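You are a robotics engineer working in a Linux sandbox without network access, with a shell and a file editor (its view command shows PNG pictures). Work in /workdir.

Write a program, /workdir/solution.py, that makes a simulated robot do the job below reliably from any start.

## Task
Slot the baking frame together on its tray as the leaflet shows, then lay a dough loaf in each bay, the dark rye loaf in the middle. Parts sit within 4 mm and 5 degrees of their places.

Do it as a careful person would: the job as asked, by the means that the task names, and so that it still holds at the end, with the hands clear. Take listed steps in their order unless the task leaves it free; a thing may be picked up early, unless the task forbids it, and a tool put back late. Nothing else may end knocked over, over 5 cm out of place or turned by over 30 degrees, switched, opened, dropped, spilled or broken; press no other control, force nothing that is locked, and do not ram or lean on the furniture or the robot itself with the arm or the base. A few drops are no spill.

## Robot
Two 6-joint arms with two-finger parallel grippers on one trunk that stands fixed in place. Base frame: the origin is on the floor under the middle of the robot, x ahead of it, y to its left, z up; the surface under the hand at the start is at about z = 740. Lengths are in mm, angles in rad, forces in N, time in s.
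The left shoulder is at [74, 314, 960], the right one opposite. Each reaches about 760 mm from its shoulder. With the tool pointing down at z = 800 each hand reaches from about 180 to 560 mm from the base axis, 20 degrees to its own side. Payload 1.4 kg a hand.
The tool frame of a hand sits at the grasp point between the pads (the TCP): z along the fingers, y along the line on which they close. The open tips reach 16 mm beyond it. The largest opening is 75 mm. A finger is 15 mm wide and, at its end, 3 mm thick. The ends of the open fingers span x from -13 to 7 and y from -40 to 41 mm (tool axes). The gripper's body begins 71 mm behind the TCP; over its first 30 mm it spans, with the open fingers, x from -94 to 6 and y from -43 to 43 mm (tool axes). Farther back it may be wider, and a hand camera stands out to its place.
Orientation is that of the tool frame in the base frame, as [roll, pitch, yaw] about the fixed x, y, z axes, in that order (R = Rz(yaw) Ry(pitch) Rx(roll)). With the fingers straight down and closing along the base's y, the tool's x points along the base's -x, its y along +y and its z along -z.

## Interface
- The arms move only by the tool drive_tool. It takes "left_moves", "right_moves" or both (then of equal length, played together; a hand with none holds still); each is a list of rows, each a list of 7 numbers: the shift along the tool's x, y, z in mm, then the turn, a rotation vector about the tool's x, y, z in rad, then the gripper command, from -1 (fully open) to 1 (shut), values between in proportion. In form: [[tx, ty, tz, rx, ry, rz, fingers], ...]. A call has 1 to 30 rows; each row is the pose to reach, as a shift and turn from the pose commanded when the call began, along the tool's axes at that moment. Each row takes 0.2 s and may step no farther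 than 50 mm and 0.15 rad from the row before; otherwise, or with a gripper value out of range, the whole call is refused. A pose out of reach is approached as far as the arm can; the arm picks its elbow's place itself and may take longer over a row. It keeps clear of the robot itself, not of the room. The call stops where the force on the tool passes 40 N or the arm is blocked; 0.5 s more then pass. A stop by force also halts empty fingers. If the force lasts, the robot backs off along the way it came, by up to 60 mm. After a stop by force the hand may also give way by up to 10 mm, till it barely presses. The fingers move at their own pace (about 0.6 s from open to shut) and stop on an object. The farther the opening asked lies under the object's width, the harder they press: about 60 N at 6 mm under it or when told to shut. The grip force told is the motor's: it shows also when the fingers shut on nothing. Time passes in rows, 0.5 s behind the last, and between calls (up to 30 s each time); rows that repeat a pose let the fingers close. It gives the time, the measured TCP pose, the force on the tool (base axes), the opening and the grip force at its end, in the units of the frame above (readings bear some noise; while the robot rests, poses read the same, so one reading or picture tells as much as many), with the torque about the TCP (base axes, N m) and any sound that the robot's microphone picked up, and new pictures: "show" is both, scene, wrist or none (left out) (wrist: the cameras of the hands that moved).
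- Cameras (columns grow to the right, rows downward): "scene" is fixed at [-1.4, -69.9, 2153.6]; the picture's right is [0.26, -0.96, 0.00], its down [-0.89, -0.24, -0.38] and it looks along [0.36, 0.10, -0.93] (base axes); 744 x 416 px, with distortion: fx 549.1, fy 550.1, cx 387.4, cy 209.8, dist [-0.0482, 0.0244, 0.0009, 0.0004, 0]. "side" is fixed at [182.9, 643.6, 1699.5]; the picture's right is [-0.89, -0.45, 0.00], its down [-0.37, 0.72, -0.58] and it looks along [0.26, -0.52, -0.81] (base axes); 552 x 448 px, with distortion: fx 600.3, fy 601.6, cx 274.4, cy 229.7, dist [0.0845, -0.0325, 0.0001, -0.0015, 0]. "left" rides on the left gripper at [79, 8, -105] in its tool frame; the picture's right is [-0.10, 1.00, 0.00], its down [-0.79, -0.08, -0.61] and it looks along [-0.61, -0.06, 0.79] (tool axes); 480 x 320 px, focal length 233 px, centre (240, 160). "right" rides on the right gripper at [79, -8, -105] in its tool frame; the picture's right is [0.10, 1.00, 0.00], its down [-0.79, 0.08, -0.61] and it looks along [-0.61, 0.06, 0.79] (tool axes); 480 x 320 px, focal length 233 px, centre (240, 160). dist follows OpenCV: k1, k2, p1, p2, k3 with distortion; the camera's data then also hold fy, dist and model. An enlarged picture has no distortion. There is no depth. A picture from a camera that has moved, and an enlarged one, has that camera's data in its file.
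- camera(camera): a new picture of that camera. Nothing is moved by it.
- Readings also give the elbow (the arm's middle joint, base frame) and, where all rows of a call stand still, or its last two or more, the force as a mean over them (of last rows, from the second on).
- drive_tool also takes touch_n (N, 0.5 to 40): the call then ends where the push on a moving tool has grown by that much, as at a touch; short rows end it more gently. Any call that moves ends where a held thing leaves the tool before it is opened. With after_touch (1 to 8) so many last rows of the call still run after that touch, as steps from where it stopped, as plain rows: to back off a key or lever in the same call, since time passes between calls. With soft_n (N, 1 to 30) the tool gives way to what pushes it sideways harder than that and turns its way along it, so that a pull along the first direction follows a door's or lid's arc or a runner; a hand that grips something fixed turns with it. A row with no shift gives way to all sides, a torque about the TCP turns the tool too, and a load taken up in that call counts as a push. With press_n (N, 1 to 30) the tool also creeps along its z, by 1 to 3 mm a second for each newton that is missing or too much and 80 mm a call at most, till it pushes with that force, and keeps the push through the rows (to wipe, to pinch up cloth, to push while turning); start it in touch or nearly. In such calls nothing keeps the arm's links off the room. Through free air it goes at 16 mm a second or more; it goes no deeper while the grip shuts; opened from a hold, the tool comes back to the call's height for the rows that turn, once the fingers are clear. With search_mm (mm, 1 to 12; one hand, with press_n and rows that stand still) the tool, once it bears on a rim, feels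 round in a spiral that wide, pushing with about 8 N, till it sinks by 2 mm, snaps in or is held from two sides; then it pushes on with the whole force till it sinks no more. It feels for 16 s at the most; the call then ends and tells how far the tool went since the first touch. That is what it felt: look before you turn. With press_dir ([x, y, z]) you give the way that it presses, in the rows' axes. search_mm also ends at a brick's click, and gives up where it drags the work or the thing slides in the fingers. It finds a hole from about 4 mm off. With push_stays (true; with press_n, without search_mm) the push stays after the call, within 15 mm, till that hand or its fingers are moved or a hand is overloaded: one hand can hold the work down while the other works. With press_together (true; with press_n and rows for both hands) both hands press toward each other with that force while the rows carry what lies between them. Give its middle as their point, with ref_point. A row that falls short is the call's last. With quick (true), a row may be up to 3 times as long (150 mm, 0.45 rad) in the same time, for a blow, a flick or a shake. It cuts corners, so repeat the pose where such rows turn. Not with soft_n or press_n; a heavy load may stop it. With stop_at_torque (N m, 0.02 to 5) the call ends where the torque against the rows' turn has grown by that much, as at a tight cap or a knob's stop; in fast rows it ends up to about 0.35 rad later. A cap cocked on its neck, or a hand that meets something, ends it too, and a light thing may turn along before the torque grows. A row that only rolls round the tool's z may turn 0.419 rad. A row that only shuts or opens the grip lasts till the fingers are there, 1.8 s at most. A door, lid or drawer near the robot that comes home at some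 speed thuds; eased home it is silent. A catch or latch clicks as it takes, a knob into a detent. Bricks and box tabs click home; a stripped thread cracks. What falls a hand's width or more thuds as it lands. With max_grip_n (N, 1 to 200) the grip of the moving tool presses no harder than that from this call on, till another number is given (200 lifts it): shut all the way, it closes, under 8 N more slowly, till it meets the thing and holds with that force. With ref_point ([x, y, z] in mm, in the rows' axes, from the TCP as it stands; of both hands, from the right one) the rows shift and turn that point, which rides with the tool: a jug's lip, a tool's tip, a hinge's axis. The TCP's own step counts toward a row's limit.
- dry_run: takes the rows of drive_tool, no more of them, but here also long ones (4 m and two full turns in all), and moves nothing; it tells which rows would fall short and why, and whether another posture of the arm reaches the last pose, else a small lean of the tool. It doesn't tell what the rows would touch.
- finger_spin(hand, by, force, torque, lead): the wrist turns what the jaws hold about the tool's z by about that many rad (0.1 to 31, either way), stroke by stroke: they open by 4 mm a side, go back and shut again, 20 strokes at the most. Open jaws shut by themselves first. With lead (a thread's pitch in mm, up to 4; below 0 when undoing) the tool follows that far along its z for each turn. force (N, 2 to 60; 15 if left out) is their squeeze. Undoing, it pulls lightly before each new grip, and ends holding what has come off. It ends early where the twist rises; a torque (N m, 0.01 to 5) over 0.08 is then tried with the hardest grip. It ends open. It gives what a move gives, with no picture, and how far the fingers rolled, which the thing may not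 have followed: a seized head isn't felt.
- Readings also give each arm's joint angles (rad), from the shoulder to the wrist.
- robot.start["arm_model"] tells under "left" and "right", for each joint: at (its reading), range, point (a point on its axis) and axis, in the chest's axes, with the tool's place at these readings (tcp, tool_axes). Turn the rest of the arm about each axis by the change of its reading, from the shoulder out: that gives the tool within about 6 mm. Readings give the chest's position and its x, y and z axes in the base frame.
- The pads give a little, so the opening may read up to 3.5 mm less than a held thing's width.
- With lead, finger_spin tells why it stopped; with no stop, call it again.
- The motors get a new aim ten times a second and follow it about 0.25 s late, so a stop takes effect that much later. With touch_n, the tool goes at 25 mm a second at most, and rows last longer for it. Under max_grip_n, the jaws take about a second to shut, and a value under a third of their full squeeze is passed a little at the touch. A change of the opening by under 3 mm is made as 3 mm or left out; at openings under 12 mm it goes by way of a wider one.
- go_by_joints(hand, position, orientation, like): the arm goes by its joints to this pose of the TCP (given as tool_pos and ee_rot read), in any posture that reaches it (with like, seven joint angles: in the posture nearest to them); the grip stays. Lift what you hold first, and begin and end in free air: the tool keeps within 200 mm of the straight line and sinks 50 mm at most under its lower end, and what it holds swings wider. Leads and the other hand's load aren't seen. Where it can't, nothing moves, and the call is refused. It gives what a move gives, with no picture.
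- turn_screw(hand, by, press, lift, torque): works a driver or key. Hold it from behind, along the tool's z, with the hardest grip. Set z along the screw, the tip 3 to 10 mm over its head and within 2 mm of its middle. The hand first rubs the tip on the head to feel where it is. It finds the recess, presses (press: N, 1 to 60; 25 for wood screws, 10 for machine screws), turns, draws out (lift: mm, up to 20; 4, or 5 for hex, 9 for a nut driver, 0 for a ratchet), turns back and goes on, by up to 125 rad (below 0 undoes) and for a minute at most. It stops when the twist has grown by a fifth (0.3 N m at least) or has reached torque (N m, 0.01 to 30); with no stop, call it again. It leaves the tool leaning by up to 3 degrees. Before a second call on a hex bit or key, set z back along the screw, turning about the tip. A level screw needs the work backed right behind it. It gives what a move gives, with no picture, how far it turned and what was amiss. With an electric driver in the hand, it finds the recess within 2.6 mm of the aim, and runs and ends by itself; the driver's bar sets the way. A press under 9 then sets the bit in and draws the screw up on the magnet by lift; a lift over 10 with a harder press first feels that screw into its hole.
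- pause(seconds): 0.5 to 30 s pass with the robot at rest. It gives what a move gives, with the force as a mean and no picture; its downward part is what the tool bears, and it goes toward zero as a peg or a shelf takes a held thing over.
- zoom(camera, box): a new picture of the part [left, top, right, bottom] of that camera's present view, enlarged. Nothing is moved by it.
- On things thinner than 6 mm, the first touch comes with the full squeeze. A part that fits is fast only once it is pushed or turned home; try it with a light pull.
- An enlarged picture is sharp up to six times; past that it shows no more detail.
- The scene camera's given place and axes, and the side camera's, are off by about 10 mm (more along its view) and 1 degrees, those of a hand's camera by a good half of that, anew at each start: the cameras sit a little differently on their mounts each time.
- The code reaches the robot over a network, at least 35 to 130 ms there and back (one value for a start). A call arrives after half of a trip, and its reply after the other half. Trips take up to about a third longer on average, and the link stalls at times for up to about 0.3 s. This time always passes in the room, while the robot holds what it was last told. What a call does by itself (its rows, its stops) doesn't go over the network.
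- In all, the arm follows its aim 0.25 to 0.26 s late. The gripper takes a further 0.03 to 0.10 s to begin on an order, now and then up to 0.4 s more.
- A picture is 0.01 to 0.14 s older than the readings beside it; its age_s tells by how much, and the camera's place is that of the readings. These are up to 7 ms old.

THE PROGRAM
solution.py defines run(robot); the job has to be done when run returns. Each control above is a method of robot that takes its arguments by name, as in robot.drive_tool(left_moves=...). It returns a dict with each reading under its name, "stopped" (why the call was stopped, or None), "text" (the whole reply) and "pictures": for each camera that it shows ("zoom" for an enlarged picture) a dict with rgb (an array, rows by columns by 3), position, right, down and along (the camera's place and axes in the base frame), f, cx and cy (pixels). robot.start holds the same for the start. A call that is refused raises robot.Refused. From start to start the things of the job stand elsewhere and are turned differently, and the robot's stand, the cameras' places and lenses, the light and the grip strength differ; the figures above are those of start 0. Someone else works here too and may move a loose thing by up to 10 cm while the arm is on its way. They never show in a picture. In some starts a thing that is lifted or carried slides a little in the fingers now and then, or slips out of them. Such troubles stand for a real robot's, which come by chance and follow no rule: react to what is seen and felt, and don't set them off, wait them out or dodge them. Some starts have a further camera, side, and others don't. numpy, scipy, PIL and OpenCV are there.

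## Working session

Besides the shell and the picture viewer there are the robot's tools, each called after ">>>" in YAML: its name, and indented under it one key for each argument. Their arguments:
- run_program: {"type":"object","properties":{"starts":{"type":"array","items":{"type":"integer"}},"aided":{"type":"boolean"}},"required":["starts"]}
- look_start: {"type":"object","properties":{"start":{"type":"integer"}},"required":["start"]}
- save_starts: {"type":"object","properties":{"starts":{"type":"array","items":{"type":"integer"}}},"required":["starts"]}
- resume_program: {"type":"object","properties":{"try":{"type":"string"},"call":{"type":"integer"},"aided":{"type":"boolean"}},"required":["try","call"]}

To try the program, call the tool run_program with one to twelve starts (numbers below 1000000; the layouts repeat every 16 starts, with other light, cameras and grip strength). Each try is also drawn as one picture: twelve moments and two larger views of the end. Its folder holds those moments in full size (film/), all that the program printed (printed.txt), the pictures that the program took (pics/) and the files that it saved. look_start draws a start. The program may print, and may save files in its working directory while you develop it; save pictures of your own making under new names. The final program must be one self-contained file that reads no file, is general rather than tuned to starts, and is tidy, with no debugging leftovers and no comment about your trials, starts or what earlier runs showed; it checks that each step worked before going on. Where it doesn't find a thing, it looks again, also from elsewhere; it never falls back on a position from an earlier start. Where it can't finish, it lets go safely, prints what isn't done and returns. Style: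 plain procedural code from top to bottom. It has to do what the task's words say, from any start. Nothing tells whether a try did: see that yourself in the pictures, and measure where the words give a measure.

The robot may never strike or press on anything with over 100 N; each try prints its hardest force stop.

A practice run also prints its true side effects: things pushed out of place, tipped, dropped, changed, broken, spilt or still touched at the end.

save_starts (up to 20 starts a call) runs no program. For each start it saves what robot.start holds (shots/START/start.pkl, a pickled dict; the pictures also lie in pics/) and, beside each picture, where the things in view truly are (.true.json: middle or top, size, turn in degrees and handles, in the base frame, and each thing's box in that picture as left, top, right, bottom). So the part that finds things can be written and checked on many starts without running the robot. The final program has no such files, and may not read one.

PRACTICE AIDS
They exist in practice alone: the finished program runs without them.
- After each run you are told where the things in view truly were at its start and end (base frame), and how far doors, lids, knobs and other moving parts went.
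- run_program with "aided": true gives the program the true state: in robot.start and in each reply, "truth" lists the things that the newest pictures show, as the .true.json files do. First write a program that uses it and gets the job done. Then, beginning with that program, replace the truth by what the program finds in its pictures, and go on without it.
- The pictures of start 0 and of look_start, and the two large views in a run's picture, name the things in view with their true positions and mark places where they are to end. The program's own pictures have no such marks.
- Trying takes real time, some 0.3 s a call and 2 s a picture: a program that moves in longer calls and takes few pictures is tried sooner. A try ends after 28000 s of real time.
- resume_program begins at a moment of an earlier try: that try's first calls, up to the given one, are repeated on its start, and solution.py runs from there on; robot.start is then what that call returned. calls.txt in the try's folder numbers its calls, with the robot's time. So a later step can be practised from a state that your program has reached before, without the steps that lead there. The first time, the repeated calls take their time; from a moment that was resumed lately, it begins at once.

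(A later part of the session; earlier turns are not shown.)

```bash
cd /workdir; cat dev/p7.py
```

```text
# ---------------------------------------------------------------- taking and putting

LOAF_PATS = (49.0, LOAF_RELEASE) * 3  # they stop a loaf rocking and keep it midway between the fingers
LOAF_PINCH = 46.5
LOAF_SHUT = 42.0  # fingers that are sent no farther than this can't overshoot their force and dent the dough
LOAF_LOOSE = 47.0  # fingers that stop wider than this have not got a proper hold
BOARD_RELEASE = THICK + 16
FLAT = np.array([1, 1, 0, 0, 0, 1])

# The heights at which a part is checked on its way down, how near it should be there, and how much height counts.
STAGES = {"long": ((22, 2.5, 0.3), (3.5, 1.3, 0.4)),
          "cross": ((HEIGHT + 6, 1.8, 0.3), (SLOT_DEPTH + 6, 1.3, 0.3)),
          "white": ((40, 2.0, 0.3), (0, 1.4, 0.6)),
          "rye": ((40, 2.0, 0.3), (0, 1.4, 0.6))}


def aligned(T, other):
    """T or its half turn, whichever points more like the other pose; the parts look the same either way round."""
    return T @ HALF_TURN if T[:3, 0] @ other[:3, 0] < 0 else T


def offset(thing, goal):
    return step_between(goal, aligned(placed(thing), goal))


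def let_go(world, arm, opening):
    thing, arm["held"] = arm["held"], None
    thing.update(T=placed(thing), parent=None, shape=SHAPES[thing["kind"]])
    set_fingers(world, arm, opening)


def withdraw(world, arm):
    if apply(arm["tool"]["T"], key_points(arm))[:, 2].min() < work_top(world) + 10:
        slide(world, arm, backed(arm["tool"]["T"], 40), 7, free=False)
    rise(world, arm)


def tighten(world, arm, force):
    """Narrows the fingers in small steps till they press with that force or are too close to have a loaf."""
    while arm["squeeze"] < force and arm["opening"] > 0.5 * LOAF_SIZE[1]:
        set_fingers(world, arm, arm["opening"] - 3.2)
        SAY("tightened %.1f w%.1f f%.1f" % (arm["opening"], arm["width"], arm["squeeze"]))  #DEV


def keeps_hold(world, arm):
    """Tells whether the thing is still between the fingers; if not, it is no longer known where it is."""
    thing = arm["held"]
    if thing and is_loaf(thing):
        tighten(world, arm, 1.2)
    if thing and not 0.55 < arm["width"] / thing["span"] < 1.3:
        SAY("DROPPED width %.1f" % arm["width"])  #DEV
        world["things"] = others_than(world, thing)
        let_go(world, arm, min(OPEN, arm["width"] + 12))
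        withdraw(world, arm)
    return arm["held"] is not None


def grip_pose(world, plan, height=0.0):
    """The tool's pose that high over its grip, or as low as the floor lets its open fingers go."""
    pose = stance(plan["thing"]) @ plan["take"]
    height = max(height, 1 - height_over_floor(world, apply(pose, plan["points"])))
    return raised(pose, height) if is_fallen(plan["thing"]) else backed(pose, height)


def approach(world, plan):
    """Brings the open fingers round the thing. Tells whether it was where it should be and they got there."""
    arm, thing = plan["arm"], plan["thing"]
    if not travel(world, arm, grip_pose(world, plan, 60), plan["opening"]):
        return False
    look(world, arm, [thing], [thing])
    pose = grip_pose(world, plan, 2)
    if not is_seen(thing) or pose_costs(world, arm, thing, pose[None], plan["points"], 0.02)[0] == np.inf:
        return False
    tips = apply(stance(thing) @ plan["take"], plan["points"])[:, 2].min()
    for height in (corners(thing)[:, 2].max() + 7 - tips, 0):
        slide(world, arm, grip_pose(world, plan, height), 8, height > 0)
        look(world, arm)
        if not is_seen(thing, 0.45 if height else 0.3):
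            return False
        pose = grip_pose(world, plan, height)
        settle(world, arm, pose, 1.6, 0.3 if height else 0.8, 4, height > 0)
        if not height: SAY("grip miss %.1f" % miss(arm, pose, 1))  #DEV
        if miss(arm, pose, 0.3 if height else 1) > 8:
            return False
    return True


def loose_opening(pose):
    """The opening at which fingers in that pose just don't squeeze a loaf."""
    return np.linalg.norm(pose[:3, 1] * np.take(LOAF_SIZE, (1, 1, 2))) + 2.5


def tuck(world, arm):
    """Gets the lower of two leaning fingers under a loaf's belly: nearly shut, they go right down to the floor."""
    pose = arm["tool"]["T"]
    set_fingers(world, arm, loose_opening(pose), max_grip_n=LOAF_SQUEEZE)
    height = height_over_floor(world, apply(pose, gripper_points(arm["opening"])))
    slide(world, arm, raised(pose, -height - 8), 3, free=False)


def shut_on_loaf(world, arm, squeeze):
    opening = LOAF_SHUT - 3 * abs(arm["tool"]["T"][2, 1])
    set_fingers(world, arm, opening, max_grip_n=squeeze)
    if arm["width"] > LOAF_LOOSE:
        SAY("regrip w%.1f" % arm["width"])  #DEV
        set_fingers(world, arm, LOAF_RELEASE)
        set_fingers(world, arm, opening)
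    SAY("shut %.1f w%.1f f%.1f" % (arm["opening"], arm["width"], arm["squeeze"]))  #DEV
    tighten(world, arm, squeeze / 2)


def take(world, plan):
    """Shuts the fingers on the thing. Tells whether it is now between them."""
    arm, thing = plan["arm"], plan["thing"]
    if not approach(world, plan):
        return False
    if is_loaf(thing):
        if leans_far(plan):
            tuck(world, arm)
        shut_on_loaf(world, arm, float(plan["squeeze"]))
    else:
        set_fingers(world, arm, 0, max_grip_n=200)
    slip = step_between(arm["tool"]["T"], stance(thing) @ plan["take"]) * (1, 0, 1, 0, 1, 0)
    thing.update(T=nudge(np.eye(4), slip) @ inverse(plan["held"]), parent=arm["tool"], span=plan["span"], level=False)
    if is_loaf(thing):
        shape, squash = thing["shape"], (1, (arm["width"] + 0.8) / LOAF_SIZE[1], 1)
        thing["shape"] = dict(shape, hull=shape["hull"] * squash, blocks=shape["blocks"] * squash)
    arm["held"] = thing
    DEV["held"] = inverse(plan["held"])  #DEV
    return keeps_hold(world, arm)


def ease_out(world, arm):
    """Begins to lift a board away from any neighbour that stands so close that it could be toppled."""
    board = arm["held"]
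    outline = apply(placed(board), box(np.linspace(-0.5, 0.5, 30) * LENGTH[board["kind"]], (0,), (5, HEIGHT - 5)))
    shifts = np.outer((0, -6, 6, -12, 12, -18, 18), unit(placed(board)[:3, 1] * (1, 1, 0)))
    gaps = [distance_to(t, outline + shifts[:, None]).min(1) for t in others_than(world, board) if t["kind"] in LENGTH]
    shift = shifts[np.min(gaps + [np.full(len(shifts), 22)], 0).argmax()]
    if shift.any() and not is_over_tray(world, board):
        SAY("ease out %s" % shift)  #DEV
        slide(world, arm, frame(shift + 20 * UP) @ arm["tool"]["T"], 6, free=False)


def watch(world, arm, around, widely=False):
    """Looks at the held thing and those around its goal, and follows what has slid. Tells whether all are there."""
    if not keeps_hold(world, arm):
        return False
    views = look(world, arm, [arm["held"]] + around, [arm["held"]] * widely)
    for thing in [t for t in [arm["held"]] + around if t["found"] < (0.45 if is_loaf(t) else 0.62) * t["shown"]]:
        before = dict(thing)
        follow_thing(world, views, thing, 6 if thing["parent"] else 3)
        SAY("stray %s %d/%d -> %d/%d %s" % (thing["kind"], before["found"], before["shown"], thing["found"], thing["shown"], fs(step_between(before["T"], thing["T"]))))  #DEV
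        if thing["found"] < max(before["found"] + 0.1 * before["shown"], 0.4 * thing["shown"]):
            thing.update(before)
    return all(is_seen(t) for t in around if t["kind"] != "cross" and t["shown"] > 60)


def guide(world, arm, aim, around, within, upward):
    """Brings the loaded tool to the pose that aim() tells, by trimming and looking. Tells whether it got near."""
    for _ in range(3):
        if not keeps_hold(world, arm) or (arm["tool"]["T"] - aim())[2, 3] > 9:
            return False
        if not (settle(world, arm, aim(), 0.55 * within, upward) and watch(world, arm, around)):
            return False
        SAY("z%d miss %.1f %s" % (placed(arm["held"])[2, 3], miss(arm, aim()), fs(step_between(aim() @ arm["held"]["T"], placed(arm["held"])))))  #DEV
        if miss(arm, aim()) < within:
            break
    return miss(arm, aim()) < within + 2


def skim(world, arm, pose):
    """Carries a loaf to above the pose just clear of the plank, so that it can't fall far. Tells whether it did."""
    first, last = arm["angles"], nearest_angles(arm, pose)[0]
    load = key_points(arm)
    poses = [true_pose(arm, first + share * (last - first)) for share in eased(250 * abs(last - first).max(), 28)]
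    poses = np.array([raised(T, TABLE + PLANK_SIZE[2] + 22 - apply(T, load)[:, 2].min()) for T in poses])
    points = np.vstack([gripper_points(arm["width"]), *np.linspace(load[:4], load[4:], 7)])
    cost = pose_costs(world, arm, arm["held"], poses, points, 0.02, 0).max()
    SAY("skim %.1f" % cost)  #DEV
    if cost > 5 or not slide(world, arm, poses[0], 10, free=False):
        return False
    short = max(0, (poses[0] - arm["tool"]["T"])[2, 3])
    SAY("short %.0f" % short)  #DEV
    path = [raised(T, height) for T, height in zip(poses, np.linspace(short, 0, len(poses)))]
    return follow(world, arm, [nearest_angles(arm, T)[0] for T in path], free=False)


def put(world, arm, goal, around):
    """Carries the held thing to the pose that goal() tells and lowers it there. Tells whether it got there.

    With no things around it, the goal is a spot on the bare table.
    """
    thing = arm["held"]

    def aim(height):
        pose = goal() @ inverse(thing["T"])
        if is_loaf(thing) and around:
            height += max(4, FRAME_TOP - apply(pose, FINGER_WAIST)[2])
        return raised(pose, max(height, goal()[2, 3] + 4 - apply(pose, gripper_points(arm["width"]))[:, 2].min()))

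    skimmed = is_loaf(thing) and not around and skim(world, arm, aim(0))
    if not ((skimmed or (keeps_hold(world, arm) and travel(world, arm, aim(0)))) and watch(world, arm, around, True)):
        return False
    SAY("in hand " + fs(step_between(DEV["held"], thing["T"])) + " w%.1f f%.1f" % (arm["width"], arm["squeeze"]))  #DEV
    if pose_costs(world, arm, thing, aim(4)[None], gripper_points(20), 0.02)[0] == np.inf:
        return False
    if not around:
        return slide(world, arm, aim(25), 8) and watch(world, arm, []) and slide(world, arm, aim(3), 4, free=False)
    for height, within, upward in STAGES[thing["kind"]]:
        if not (slide(world, arm, aim(height), 6) and guide(world, arm, lambda: aim(height), around, within, upward)):
            return False
    if thing["kind"] == "cross":
        if not dip(world, arm, aim(SLOT_DEPTH - 11)):
            return False
        SAY("dipped " + fs(step_between(raised(goal(), SLOT_DEPTH - 11), placed(thing))))  #DEV
        if not (slide(world, arm, aim(-2), 4, free=False) and watch(world, arm, around)):
            return False
        SAY("seated " + fs(step_between(goal(), placed(thing))))  #DEV
        return corners(thing)[::2, 2].max() - goal()[2, 3] < 12
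    return True


def release(world, arm, floor, around):
    """Lets go of the held thing just over its floor and draws back. Tells whether it is seen to rest there."""
    thing = arm["held"]
    let_go(world, arm, (LOAF_RELEASE if around else 64) if is_loaf(thing) else BOARD_RELEASE)
    if is_loaf(thing) and around:
        set_fingers(world, arm, *LOAF_PATS)
    thing["T"] = upright(*middle(thing)[:2], floor, yaw_of(thing["T"]))
    withdraw(world, arm)
    look(world, arm, [thing] + around, [thing])
    return is_seen(thing)


def set_down(world, arm):
    """Lowers what the hand holds till it rests on something, and lets go."""
    down = -arm["tool"]["T"][2, :3]
    depths = np.arange(0, max(1, height_over_floor(world, corners(arm["held"]))), 5)[:30]
    drive(world, arm, [tool_row((*depth * down, 0, 0, 0), arm["opening"]) for depth in depths], touch_n=15)
    arm.update(command=arm["angles"], anchored=False)
    arm["held"]["doubtful"] = True
    let_go(world, arm, min(OPEN, arm["width"] + 14))
    withdraw(world, arm)


def set_aside(world, arm, homes):
    """Puts what the hand holds on one of the homes, or on another free spot that it can reach."""
    thing = arm["held"]
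    spots = [spot @ end for spot in [*homes, *free_spots(world, thing)] for end in (np.eye(4), HALF_TURN)]
    if spots:
        costs = pose_costs(world, arm, thing, spots @ inverse(thing["T"]), gripper_points(arm["width"] + 16), 0.05)
        costs += [swing_cost(thing, placed(thing), spot) for spot in spots]
        costs += [np.linalg.norm(spot[:3, 3] - middle(thing)) / 200 for spot in spots]
        costs[2 * len(homes):] += 2
        spot = spots[costs.argmin()]
        SAY("set aside %.1f %s" % (costs.min(), fmt(spot)))  #DEV
        if costs.min() == np.inf:
            travel(world, arm, frame(spot[:3, 3] - middle(thing)) @ arm["tool"]["T"])
        elif put(world, arm, lambda: spot, []):
            release(world, arm, spot[2, 3], [])
    if keeps_hold(world, arm):
        set_down(world, arm)


def carry(world, plan, goal, around):
    """Takes a thing to its goal and lets go. If that fails, it ends on the table and all is looked over again."""
    arm, thing = plan["arm"], plan["thing"]
    grip = stance(thing) @ plan["take"]
    make_way(world, arm)
    if take(world, plan):
        home = upright(*placed(thing)[:3, 3], yaw_of(placed(thing)))
        if not is_loaf(thing):
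            ease_out(world, arm)
        for _ in range(3 if around else 1):
            if put(world, arm, lambda: goal() @ plan["end"], around) and release(world, arm, goal()[2, 3], around):
                SAY("left at " + fs(offset(thing, goal())))  #DEV
                return
            if not keeps_hold(world, arm):
                break
            SAY("PUT FAILED")  #DEV
            rise(world, arm)
            follow_work(world, arm)
        doubt_things(world)
        if keeps_hold(world, arm):
            set_aside(world, arm, [home if around else goal()])
    doubt_things(world)
    arm["failed"].append(grip)
    withdraw(world, arm)
    SAY("SEARCH")  #DEV
    search(world, ("tray", thing["kind"]))


def stand_up(world, plan, homes):
    """One hand holds a fallen board up; the other takes it over and sets it down on its edge."""
    board, giver, taker = plan["thing"], plan["arm"], plan["taker"]
    grip = board["T"] @ plan["take"]
    make_way(world, giver)
    if take(world, plan) and travel(world, giver, plan["pose"] @ inverse(board["T"])) and watch(world, giver, [], True):
        costs = takeover_costs(world, taker, board, [placed(board)], [inverse(board["T"])], homes, 0.1).ravel()
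        giver["held"] = dict(board)
        board.update(T=placed(board), parent=None)
        SAY("takeover %.1f" % costs.min())  #DEV
        takeover = dict(pick(grips_for(board, True), costs.argmin()), arm=taker, thing=board)
        SAY(desc(takeover))  #DEV
        if costs.min() < np.inf and take(world, takeover):
            let_go(world, giver, min(OPEN, 1.4 * plan["span"]))
            slide(world, giver, backed(giver["tool"]["T"], 60), free=False)
            make_way(world, taker)
< truncated lines 312-438 >
...    slide(world, arm, raised(arm["tool"]["T"], 9), 5, free=False)
            slide(world, arm, raised(pose, 9), 5, free=False)
        slide(world, arm, pose, 5, free=False)
        look(world, arm)
        settle(world, arm, pose, 1.0, 0.6, 4, free=False)
        SAY("nudge miss " + fs(step_between(pose, arm["tool"]["T"])))  #DEV
        if miss(arm, pose, 1) > 6:
            break
        pinch = (LOAF_PINCH if flat else LOAF_SHUT) * width_share(on_loaf(pose)[0])
        set_fingers(world, arm, *LOAF_PATS[:4 * flat], pinch, max_grip_n=LOAF_SQUEEZE)
        if along == places[-1]:
            ahead = (arm["tool"]["T"] - pose)[:3, 3] @ goal[:3, 0] + on_loaf(pose)[0]
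            pose = reach_into_bay(goal, R, apply(goal, (ahead, 0, LOAF_TIPS)))[0]
            if miss(arm, pose, 1) > 6:
                slide(world, arm, pose, 3, free=False)
            settle(world, arm, pose, 0.8, 0.5, 4, free=False)
            SAY("nudged " + fs(step_between(pose, arm["tool"]["T"])) + " w%.1f" % arm["width"])  #DEV
        set_fingers(world, arm, LOAF_RELEASE)
        set_fingers(world, arm, *LOAF_PATS)
    withdraw(world, arm)


def follow_work(world, arm):
    """Finds the tray again if it has been moved, and takes what stands on it along."""
    tray = of_kind(world, "tray")[0]
    if not is_seen(tray):
        views = fixed_views(world, QUARTERS[0])
        found = detect(views, "tray", [arm["held"]])
        if found:
            shift = aligned(found["T"], tray["T"]) @ inverse(tray["T"])
            for thing in [t for t in others_than(world, arm["held"]) if distance_to(tray, t["T"][:3, 3]) < 5]:
                thing["T"] = shift @ thing["T"]
                follow_thing(world, views, thing, 3)


# ---------------------------------------------------------------- the job

FRAME = [("long", y) for y in SLOTS["cross"]] + [("cross", x) for x in SLOTS["long"]]
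BAYS = [("white", 88.0), ("rye", 0.0), ("white", -88.0)]
PLACES = FRAME + BAYS
MOST_TRIES = 16
MOST_RIGHTINGS = 12
MOST_SWIVELS = 4
NAMES = {"long": "long side", "cross": "cross board", "white": "white loaf", "rye": "rye loaf"}


def place_on_tray(world, kind, at):
    """Where the leaflet has the part: at tells how far from the middle of the tray."""
    T = of_kind(world, "tray")[0]["T"]
    tray = upright(*T[:2, 3], TABLE + TRAY_FLOOR, yaw_of(T) % np.pi)
    return tray @ (upright(0, at, 0, 0) if kind == "long" else upright(at, 0, 0, np.pi / 2))


def lies_at(world, thing, kind, at):
    step = offset(thing, place_on_tray(world, kind, at))
    turned = np.linalg.norm(step[5 if is_loaf(thing) else 3:])
    return not thing["parent"] and np.hypot(step[0] / 1.5, step[1]) < 25 and turned < 0.6


def occupant(world, kind, at):
    return next((thing for thing in of_kind(world, kind) if lies_at(world, thing, kind, at)), None)


def misplacement(world, kind, at):
    """The step from the part's place on the tray to the part."""
    thing = occupant(world, kind, at)
    return offset(thing, place_on_tray(world, kind, at)) if thing and thing["level"] else np.full(6, np.inf)


def is_within(step, share=1.0):
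    """Whether a misplacement is within that share of what the task allows."""
    return np.hypot(*step[:2]) <= 4 * share and abs(step[5]) <= 5 * DEG * share


def goal_for(world, kind, at):
    """The part's place, adapted to the long sides that stand already."""
    goal = place_on_tray(world, kind, at)
    sides = [(y, occupant(world, "long", y)) for y in SLOTS["cross"] if kind != "long" or y != at]
    sides = [nudge(place_on_tray(world, "long", y), offset(t, place_on_tray(world, "long", y))) for y, t in sides if t]
    if kind == "long":
        return nudge(goal, 0.6 * step_between(goal, sides[0] @ upright(0, 2 * at, 0, 0)) * FLAT) if sides else goal
    if len(sides) < 2:
        return goal
    a, b = (apply(T, (at, 0, 0)) for T in sides)
    adapted = upright(*(a + b)[:2] / 2, goal[2, 3], np.arctan2(*(b - a)[[1, 0]]))
    return adapted @ frame((np.clip(step_between(adapted, goal)[0], -3, 3) * (kind in LOAVES), 0, 0))


def crosses_in(world):
    return sum(occupant(world, "cross", x) is not None for x in SLOTS["long"])


def is_seated(world, kind, at, slack):
    """Whether the part sits well enough to go on; slack widens the limit for a long side that can still swing."""
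    thing = occupant(world, kind, at)
    if not thing or not thing["level"]:
        return False
    if kind != "long" or crosses_in(world) > 1:
        return True
    step = offset(thing, goal_for(world, kind, at))
    slots_off = max(abs(step[0]), abs(step[1]) + SLOTS["long"][-1] * abs(step[5]))
    return slots_off < slack * (4.5 if crosses_in(world) else 1.7)


def homes_for(world, board):
    """The poses on the tray at which a board that is being stood up can be set down."""
    if board["kind"] != "long" or crosses_in(world):
        return []
    vacant = [goal_for(world, *place) for place in FRAME[:2] if not occupant(world, *place)]
    return vacant + [place_on_tray(world, "long", 0)]


def clear_way(world, board, cost):
    """Moves a long side over to the other place if that eases standing the board up. Tells whether it did try."""
    near, far = sorted(FRAME[:2], key=lambda place: distance_to(board, place_on_tray(world, *place)[:3, 3]))
    other, goal = occupant(world, *near), place_on_tray(world, *far)
    if not other or occupant(world, *far) or crosses_in(world):
        return False
    cleared = dict(world, things=others_than(world, other) + [dict(other, T=goal)])
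    plan = plan_direct(world, [other], goal, False)
    if plan["cost"] == np.inf or plan_handover(cleared, board, homes_for(cleared, board))["cost"] + 2 >= cost:
        return False
    SAY("== clear " + desc(plan))  #DEV
    carry(world, plan, lambda: place_on_tray(world, *far), of_kind(world, "tray"))
    return True


def right_board(world, board):
    """Makes one move toward standing a fallen board up. Tells whether it made one."""
    plan = plan_handover(world, board, homes_for(world, board))
    if clear_way(world, board, plan["cost"]):
        return True
    if plan["cost"] < np.inf:
        SAY("== stand up %s %s%.0f span %.0f %s" % (board["kind"], plan["arm"]["hand"], plan["cost"], plan["span"], fmt(plan["pose"])))  #DEV
        stand_up(world, plan, homes_for(world, board))
    return plan["cost"] < np.inf


def right_loaf(world, loaf):
    """Makes one move toward righting a loaf that fell on its back or into a wrong bay. Tells whether it made one."""
    bay = next((bay for bay in BAYS if lies_at(world, loaf, *bay) and middle(loaf)[2] < FRAME_TOP - 15), None)
    if not (loaf["overturned"] or (bay and bay[0] != loaf["kind"])):
        return False
    if bay and sideways(offset(loaf, goal_for(world, *bay))) > 3:
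        nudge_loaf(world, loaf, goal_for(world, *bay))
        look_again(world, loaf)
    elif not bay and (plan := plan_aside(world, loaf, END_GRIPS, 35))["cost"] < 25:
        SAY("== turn over %s %s" % (desc(plan), fmt(plan["spot"])))  #DEV
        turn_over(world, plan)
    elif (plan := plan_aside(world, loaf, bay_grips(loaf) if bay else GRIPS[loaf["kind"]], 6))["cost"] < np.inf:
        SAY("== aside %s %s" % (desc(plan), fmt(plan["spot"])))  #DEV
        carry(world, plan, lambda: plan["spot"], [])
        look_again(world, loaf)
    else:
        return False
    return True


def right_things(world, loaves_too):
    """Makes one move toward righting what has fallen. Tells whether it made one."""
    for thing in of_kind(world, *LENGTH) + of_kind(world, *LOAVES) * loaves_too:
        if world["rightings"] >= MOST_RIGHTINGS:
            break
        if right_loaf(world, thing) if is_loaf(thing) else is_fallen(thing) and right_board(world, thing):
            world["rightings"] += 1
            return True
    return False


def fetch(world, detour):
    """Moves a thing to the detour's spot, but turns a loaf toward the arm if the fingers would lean too far on it."""
    loaf = detour["thing"]
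    if is_loaf(loaf) and leans_far(detour) and not is_over_tray(world, loaf) and world["swivels"] < MOST_SWIVELS:
        if len(steps := plan_swivel(world, detour["arm"], loaf)) > 1:
            SAY("== swivel " + " ".join(step["note"] for step in steps))  #DEV
            world["swivels"] += 1
            swivel(world, steps)
            return
    carry(world, detour, lambda: detour["spot"], [])


def bring(world, kind, at):
    """Makes one move toward filling a place."""
    if lacking(world, (kind,)):
        search(world, ("tray", kind))
        if not of_kind(world, "tray") or is_seated(world, kind, at, 1):
            return
    if right_things(world, kind in LOAVES):
        return
    there, goal = occupant(world, kind, at), goal_for(world, kind, at)
    if there and kind == "long" and crosses_in(world):
        drag(world, there, goal, of_kind(world, "tray"))
        return
    if there and is_loaf(there) and middle(there)[2] < FRAME_TOP:
        nudge_loaf(world, there, goal)
        look_again(world, there)
        return
    used = [occupant(world, *place) for place in PLACES if place != (kind, at)]
    things = [t for t in others_than(world, *used) if t["kind"] == kind and stance(t)[2, 2] >= STANDING]
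    things = [there] if there else [t for t in things if is_over_tray(world, t)] or things
    if not things:
        return
    goal = raised(goal, LOAF_FALL * (kind in LOAVES))
    plan = plan_direct(world, things, goal, kind in LOAVES)
    SAY("== %s %s %s" % (kind, at, desc(plan)))  #DEV
    if plan["cost"] > 18:
        make_way(world, None)
        find_plank(world, overview(world))
        for thing in things:
            peek(world, handiest_arm(world, thing), middle(thing), 0, [thing])
        plan, detour = (planner(world, things, goal, kind in LOAVES) for planner in (plan_direct, plan_detour))
        SAY("== detour %s %s" % (desc(detour), fmt(detour.get("spot", goal))))  #DEV
        if detour["cost"] + 8 < plan["cost"]:
            fetch(world, detour)
            return
    if plan["cost"] < np.inf:
        around = of_kind(world, "tray") + [t for t in used if t and not is_loaf(t)]
        carry(world, plan, lambda: goal_for(world, kind, at), around)


def centre_frame(world):
    """Drags the assembled frame toward the middle of the tray, if it stands off that. Tells whether it did."""
    steps = {place: misplacement(world, *place) for place in FRAME}
    if world["drags"] >= 4 or all(is_within(step, 0.65 + 0.08 * world["drags"]) for step in steps.values()):
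        return False
    world["drags"] += 1
    worst = max((FRAME[2], FRAME[-1]), key=lambda p: np.hypot(*steps[p][:2]) + SLOTS["cross"][1] * abs(steps[p][5]))
    around = of_kind(world, "tray") + [occupant(world, *place) for place in FRAME if place != worst]
    drag(world, occupant(world, *worst), place_on_tray(world, *worst), around)
    return True


def touch_up(world):
    """Nudges the loaves that lie well off their places and the middle of their bays. Tells whether there were any."""
    crooked = [bay for bay in BAYS if occupant(world, *bay) and not is_within(misplacement(world, *bay), 0.72)
               and not is_within(offset(occupant(world, *bay), goal_for(world, *bay)), 0.3)]
    for place in crooked:
        nudge_loaf(world, occupant(world, *place), goal_for(world, *place))
    return bool(crooked)


def inspect(world):
    """Looks the work over closely with all cameras. A loaf is sought anew, as a shift along it hardly shows."""
    search(world, ("tray",))
    for tray in of_kind(world, "tray"):
        SAY("before  " + " ".join("%s(%.1f %.1f %.1f)" % (p[0][0], *(misplacement(world, *p)[[0, 1, 5]] / (1, 1, DEG))) for p in PLACES))  #DEV
        views = [peek(world, arm, middle(tray), 0, [tray]) for arm in world["arms"]]
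        make_way(world, None)
        views += fixed_views(world, surroundings([tray]))
        refresh(world, views)
        for loaf in [t for t in of_kind(world, *LOAVES) if t["level"]]:
            follow_thing(world, views, loaf, 3)
        SAY("inspect " + " ".join("%s(%.1f %.1f %.1f)" % (p[0][0], *(misplacement(world, *p)[[0, 1, 5]] / (1, 1, DEG))) for p in PLACES))  #DEV


def assemble(world):
    """Fills the places in their order, and goes back to any whose part doesn't sit well."""
    tries = dict.fromkeys(PLACES + [None], 0)
    inspected = False
    while of_kind(world, "tray"):
        places = FRAME + sorted((bay for bay in BAYS if tries[bay] < MOST_TRIES), key=lambda bay: tries[bay] // 4)
        place = next((p for p in places if not is_seated(world, *p, 1 + 0.1 * min(8, tries[p]))), None)
        if place is None and not inspected:
            inspect(world)
            inspected = True
            continue
        tries[place] += 1
        if tries[place] > (MOST_TRIES if place else MOST_TRIES / 2):
            return
        inspected = False
        if place in FRAME:
            bring(world, *place)
        elif centre_frame(world):
            inspect(world)
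        elif place:
            bring(world, *place)
        elif not touch_up(world):
            return


def report(world):
    if not of_kind(world, "tray"):
        print("Not done: the tray was not found.")
        return
    steps = [(kind, at, misplacement(world, kind, at)) for kind, at in PLACES]
    SAY("FINAL " + " ".join("%s(%.1f %.1f %.1f)" % (k[0], s[0], s[1], s[5] / DEG) for k, _, s in steps))  #DEV
    undone = ["the %s %+.0f mm from the tray's middle" % (NAMES[kind], at)
              for kind, at, step in steps if not is_within(step)]
    if undone:
        print("Not in place: " + "; ".join(undone) + ".")
    else:
        print("The frame is together and the loaves are in their bays.")


def run(robot):
    start = robot.start
    world = dict(robot=robot, arms=[make_arm(start, hand) for hand in SIDE], things=[], planks=[], cameras=[],
                 drags=0, rightings=0, swivels=0, begun=False)
    for name in ("scene", "side"):
        if name in start["pictures"]:
            picture = start["pictures"][name]
            camera = node(camera_pose(picture), spread((8, 8, 15), 0.7), name=name, gains=colour_cast([picture]))
            camera["whole"] = make_view(picture, camera)
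            world["cameras"].append(camera)
    DEV["w"] = world  #DEV
    try:
        make_way(world, None)
        calibrate_fixed(world)
        for arm in world["arms"]:
            calibrate_arm(world, arm)
        if lacking(world, ("tray", "long", "cross")):
            search(world, ("tray", "long", "cross"))
        if of_kind(world, "tray"):
            ground = surroundings(of_kind(world, "tray", "long", "cross") + world["planks"], 20)
            world.update(ground=Delaunay(ground[:, :2]), begun=True)
            assemble(world)
    except (robot.Refused, np.linalg.LinAlgError) as trouble:
        print("Had to stop:", trouble)
        for arm in world["arms"]:
            if arm["held"]:
                set_down(world, arm)
    make_way(world, None)
    report(world)
```

```bash
cd /workdir; sed -n 305,445p dev/p7.py
```

```text
        SAY("takeover %.1f" % costs.min())  #DEV
        takeover = dict(pick(grips_for(board, True), costs.argmin()), arm=taker, thing=board)
        SAY(desc(takeover))  #DEV
        if costs.min() < np.inf and take(world, takeover):
            let_go(world, giver, min(OPEN, 1.4 * plan["span"]))
            slide(world, giver, backed(giver["tool"]["T"], 60), free=False)
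            make_way(world, taker)
            if keeps_hold(world, taker):
                set_aside(world, taker, homes)
        else:
            withdraw(world, taker)
            make_way(world, giver)
            world["things"] = others_than(world, board)
    if keeps_hold(world, giver):
        world["things"] = others_than(world, board)
        travel(world, giver, grip)
        set_down(world, giver)
    giver["failed"].append(grip)
    rise(world, giver)
    SAY("SEARCH")  #DEV
    search(world, ("tray", board["kind"]))


def swivel(world, steps):
    """Turns a loaf where it lies, between open fingers."""
    arm, loaf = steps[0]["arm"], steps[0]["thing"]
    make_way(world, arm)
    if approach(world, steps[0]):
        for step in steps[1:]:
            arm["opening"] = 64.0
            slide(world, arm, grip_pose(world, step), 12, free=False)
        set_fingers(world, arm, OPEN)
    withdraw(world, arm)
    look_again(world, loaf)


def turn_over(world, plan):
    """Lifts an overturned loaf by one end, so that it hangs, and trails it down onto its flat side."""
    loaf, arm, spot = plan["thing"], plan["arm"], plan["spot"]
    grip, pose = stance(loaf) @ plan["take"], raised(spot, 4) @ plan["end"] @ plan["held"]
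    ahead = (apply(pose, 12 * UP) - spot[:3, 3]) * (1, 1, 0)
    height = 36 + np.linalg.norm(ahead)
    arc = [frame(100 * (share - 1) * unit(ahead) + height * (1 - share ** 2) * UP) @ pose for share in eased(130, 7)]
    make_way(world, arm)
    if take(world, plan):
        loaf["T"] = frame((0, 0, 32), turn((0, np.pi / 2, 0))) @ frame(-UP * LOAF_SIZE[2] / 2)
        if travel(world, arm, arc[0]) and slide(world, arm, arc[0], 6):
            follow(world, arm, [nearest_angles(arm, T)[0] for T in arc], free=False)
            loaf["T"] = inverse(plan["held"])
    if keeps_hold(world, arm):
        set_down(world, arm)
    arm["failed"].append(grip)
    withdraw(world, arm)
    look_again(world, loaf)


def drag(world, board, goal, around):
    """Shifts the assembled frame on the tray by one of its cross boards."""
    plan = plan_move(world, board, board["T"], goal, snug=True)
    SAY("== drag " + desc(plan) + fs(offset(board, goal)))  #DEV
    if plan["cost"] == np.inf:
        return
    arm = plan["arm"]

    def aim():
        return raised(aligned(goal, placed(board)), 2) @ inverse(board["T"])

    make_way(world, arm)
    if take(world, plan) and slide(world, arm, aim(), 3, free=False):
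        guide(world, arm, aim, around, 1.2, 0.45)
    if keeps_hold(world, arm):
        let_go(world, arm, THICK + 12)
    withdraw(world, arm)
    look(world, arm, around, [board] + [t for t in around if t["kind"] != "tray"])


def reach_into_bay(goal, R, point):
    """The tool, turned by R, with its tips as near the point as the bay allows, and its widest opening there."""
    x, _, z = apply(inverse(goal), point)
    pose = frame(apply(goal, (x, 0, z)) - R @ (-1, 0, 16), R)
    pose = raised(pose, max(0, FRAME_TOP - apply(pose, FINGER_WAIST)[2]))
    outline = np.vstack([np.linspace((6, 0, 16), (6, 0, -24), 20), np.linspace((-8, 0, 16), (-35, 0, -24), 20)])
    x, _, z = apply(inverse(goal) @ pose, outline).T
    x, end = x[z < HEIGHT + 1], SLOTS["cross"][1] - THICK / 2 - 2.5
    shift = np.clip(0, -end - x.min(initial=0), end - x.max(initial=0))
    return frame(shift * goal[:3, 0]) @ pose, LOAF_RELEASE + min(12, 0.4 * (apply(pose, FINGER_WAIST)[2] - FRAME_TOP))


def sideways(step):
    """How far a loaf that is off its place by this step stands out toward a side of its bay."""
    return abs(step[1]) + 25 * abs(step[5])


def nudge_loaf(world, loaf, goal):
    """Reaches into the bay on both sides of a loaf, pinches it lightly and slides it to the bay's middle.

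    A loaf that is propped on the frame is taken by its upper half. One that lies to a side is first pinched
    straight at several places, beginning at the end beside which the fingers find most room.
    """
    grips = grips_for(loaf, True)
    ways = ways_to_take(world, loaf, raised(goal, 40), dict(grips, cost=25 * (grips["take"][:, 2, 0] + 0.15) ** 2))
    plan, step = plan_move(world, loaf, goal, raised(goal, LOAF_FALL), True, ways), offset(loaf, goal)
    SAY("== nudge " + desc(plan) + fs(step))  #DEV
    if plan["cost"] == np.inf:
        return
    arm, R = plan["arm"], (goal @ plan["end"] @ plan["held"])[:3, :3]
    lying = aligned(stance(loaf), goal)

    def station(along):
        return reach_into_bay(goal, R, apply(lying, (along, 0, LOAF_TIPS)))

    def on_loaf(pose):
        return apply(inverse(lying) @ pose, (-1, 0, 16))

    flat = loaf["level"] or loaf["overturned"]
    if not flat:
        places = [20 * np.sign(lying[2, 0])]
    elif sideways(step) > 3:
        ends = {end: on_loaf(station(38 * end)[0]) for end in (-1, 1)}
        end = min(ends, key=lambda e: abs(ends[e][1]) + width_share(ends[e][0]) * LOAF_SIZE[1] / 2)
        places = [38 * end, 22 * end, -22 * end, 0]
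    else:
        places = [0]
    start, opening = station(places[0])
    make_way(world, arm)
    if not travel(world, arm, raised(start, 40), opening):
        return
    look(world, arm)
    slide(world, arm, raised(start, 40), 5)
    settle(world, arm, raised(start, 40), 1.0, 0.6, 4)
    for along in places:
        pose = station(along)[0]
        if along != places[0]:
            slide(world, arm, raised(arm["tool"]["T"], 9), 5, free=False)
            slide(world, arm, raised(pose, 9), 5, free=False)
        slide(world, arm, pose, 5, free=False)
        look(world, arm)
        settle(world, arm, pose, 1.0, 0.6, 4, free=False)
        SAY("nudge miss " + fs(step_between(pose, arm["tool"]["T"])))  #DEV
        if miss(arm, pose, 1) > 6:
            break
```

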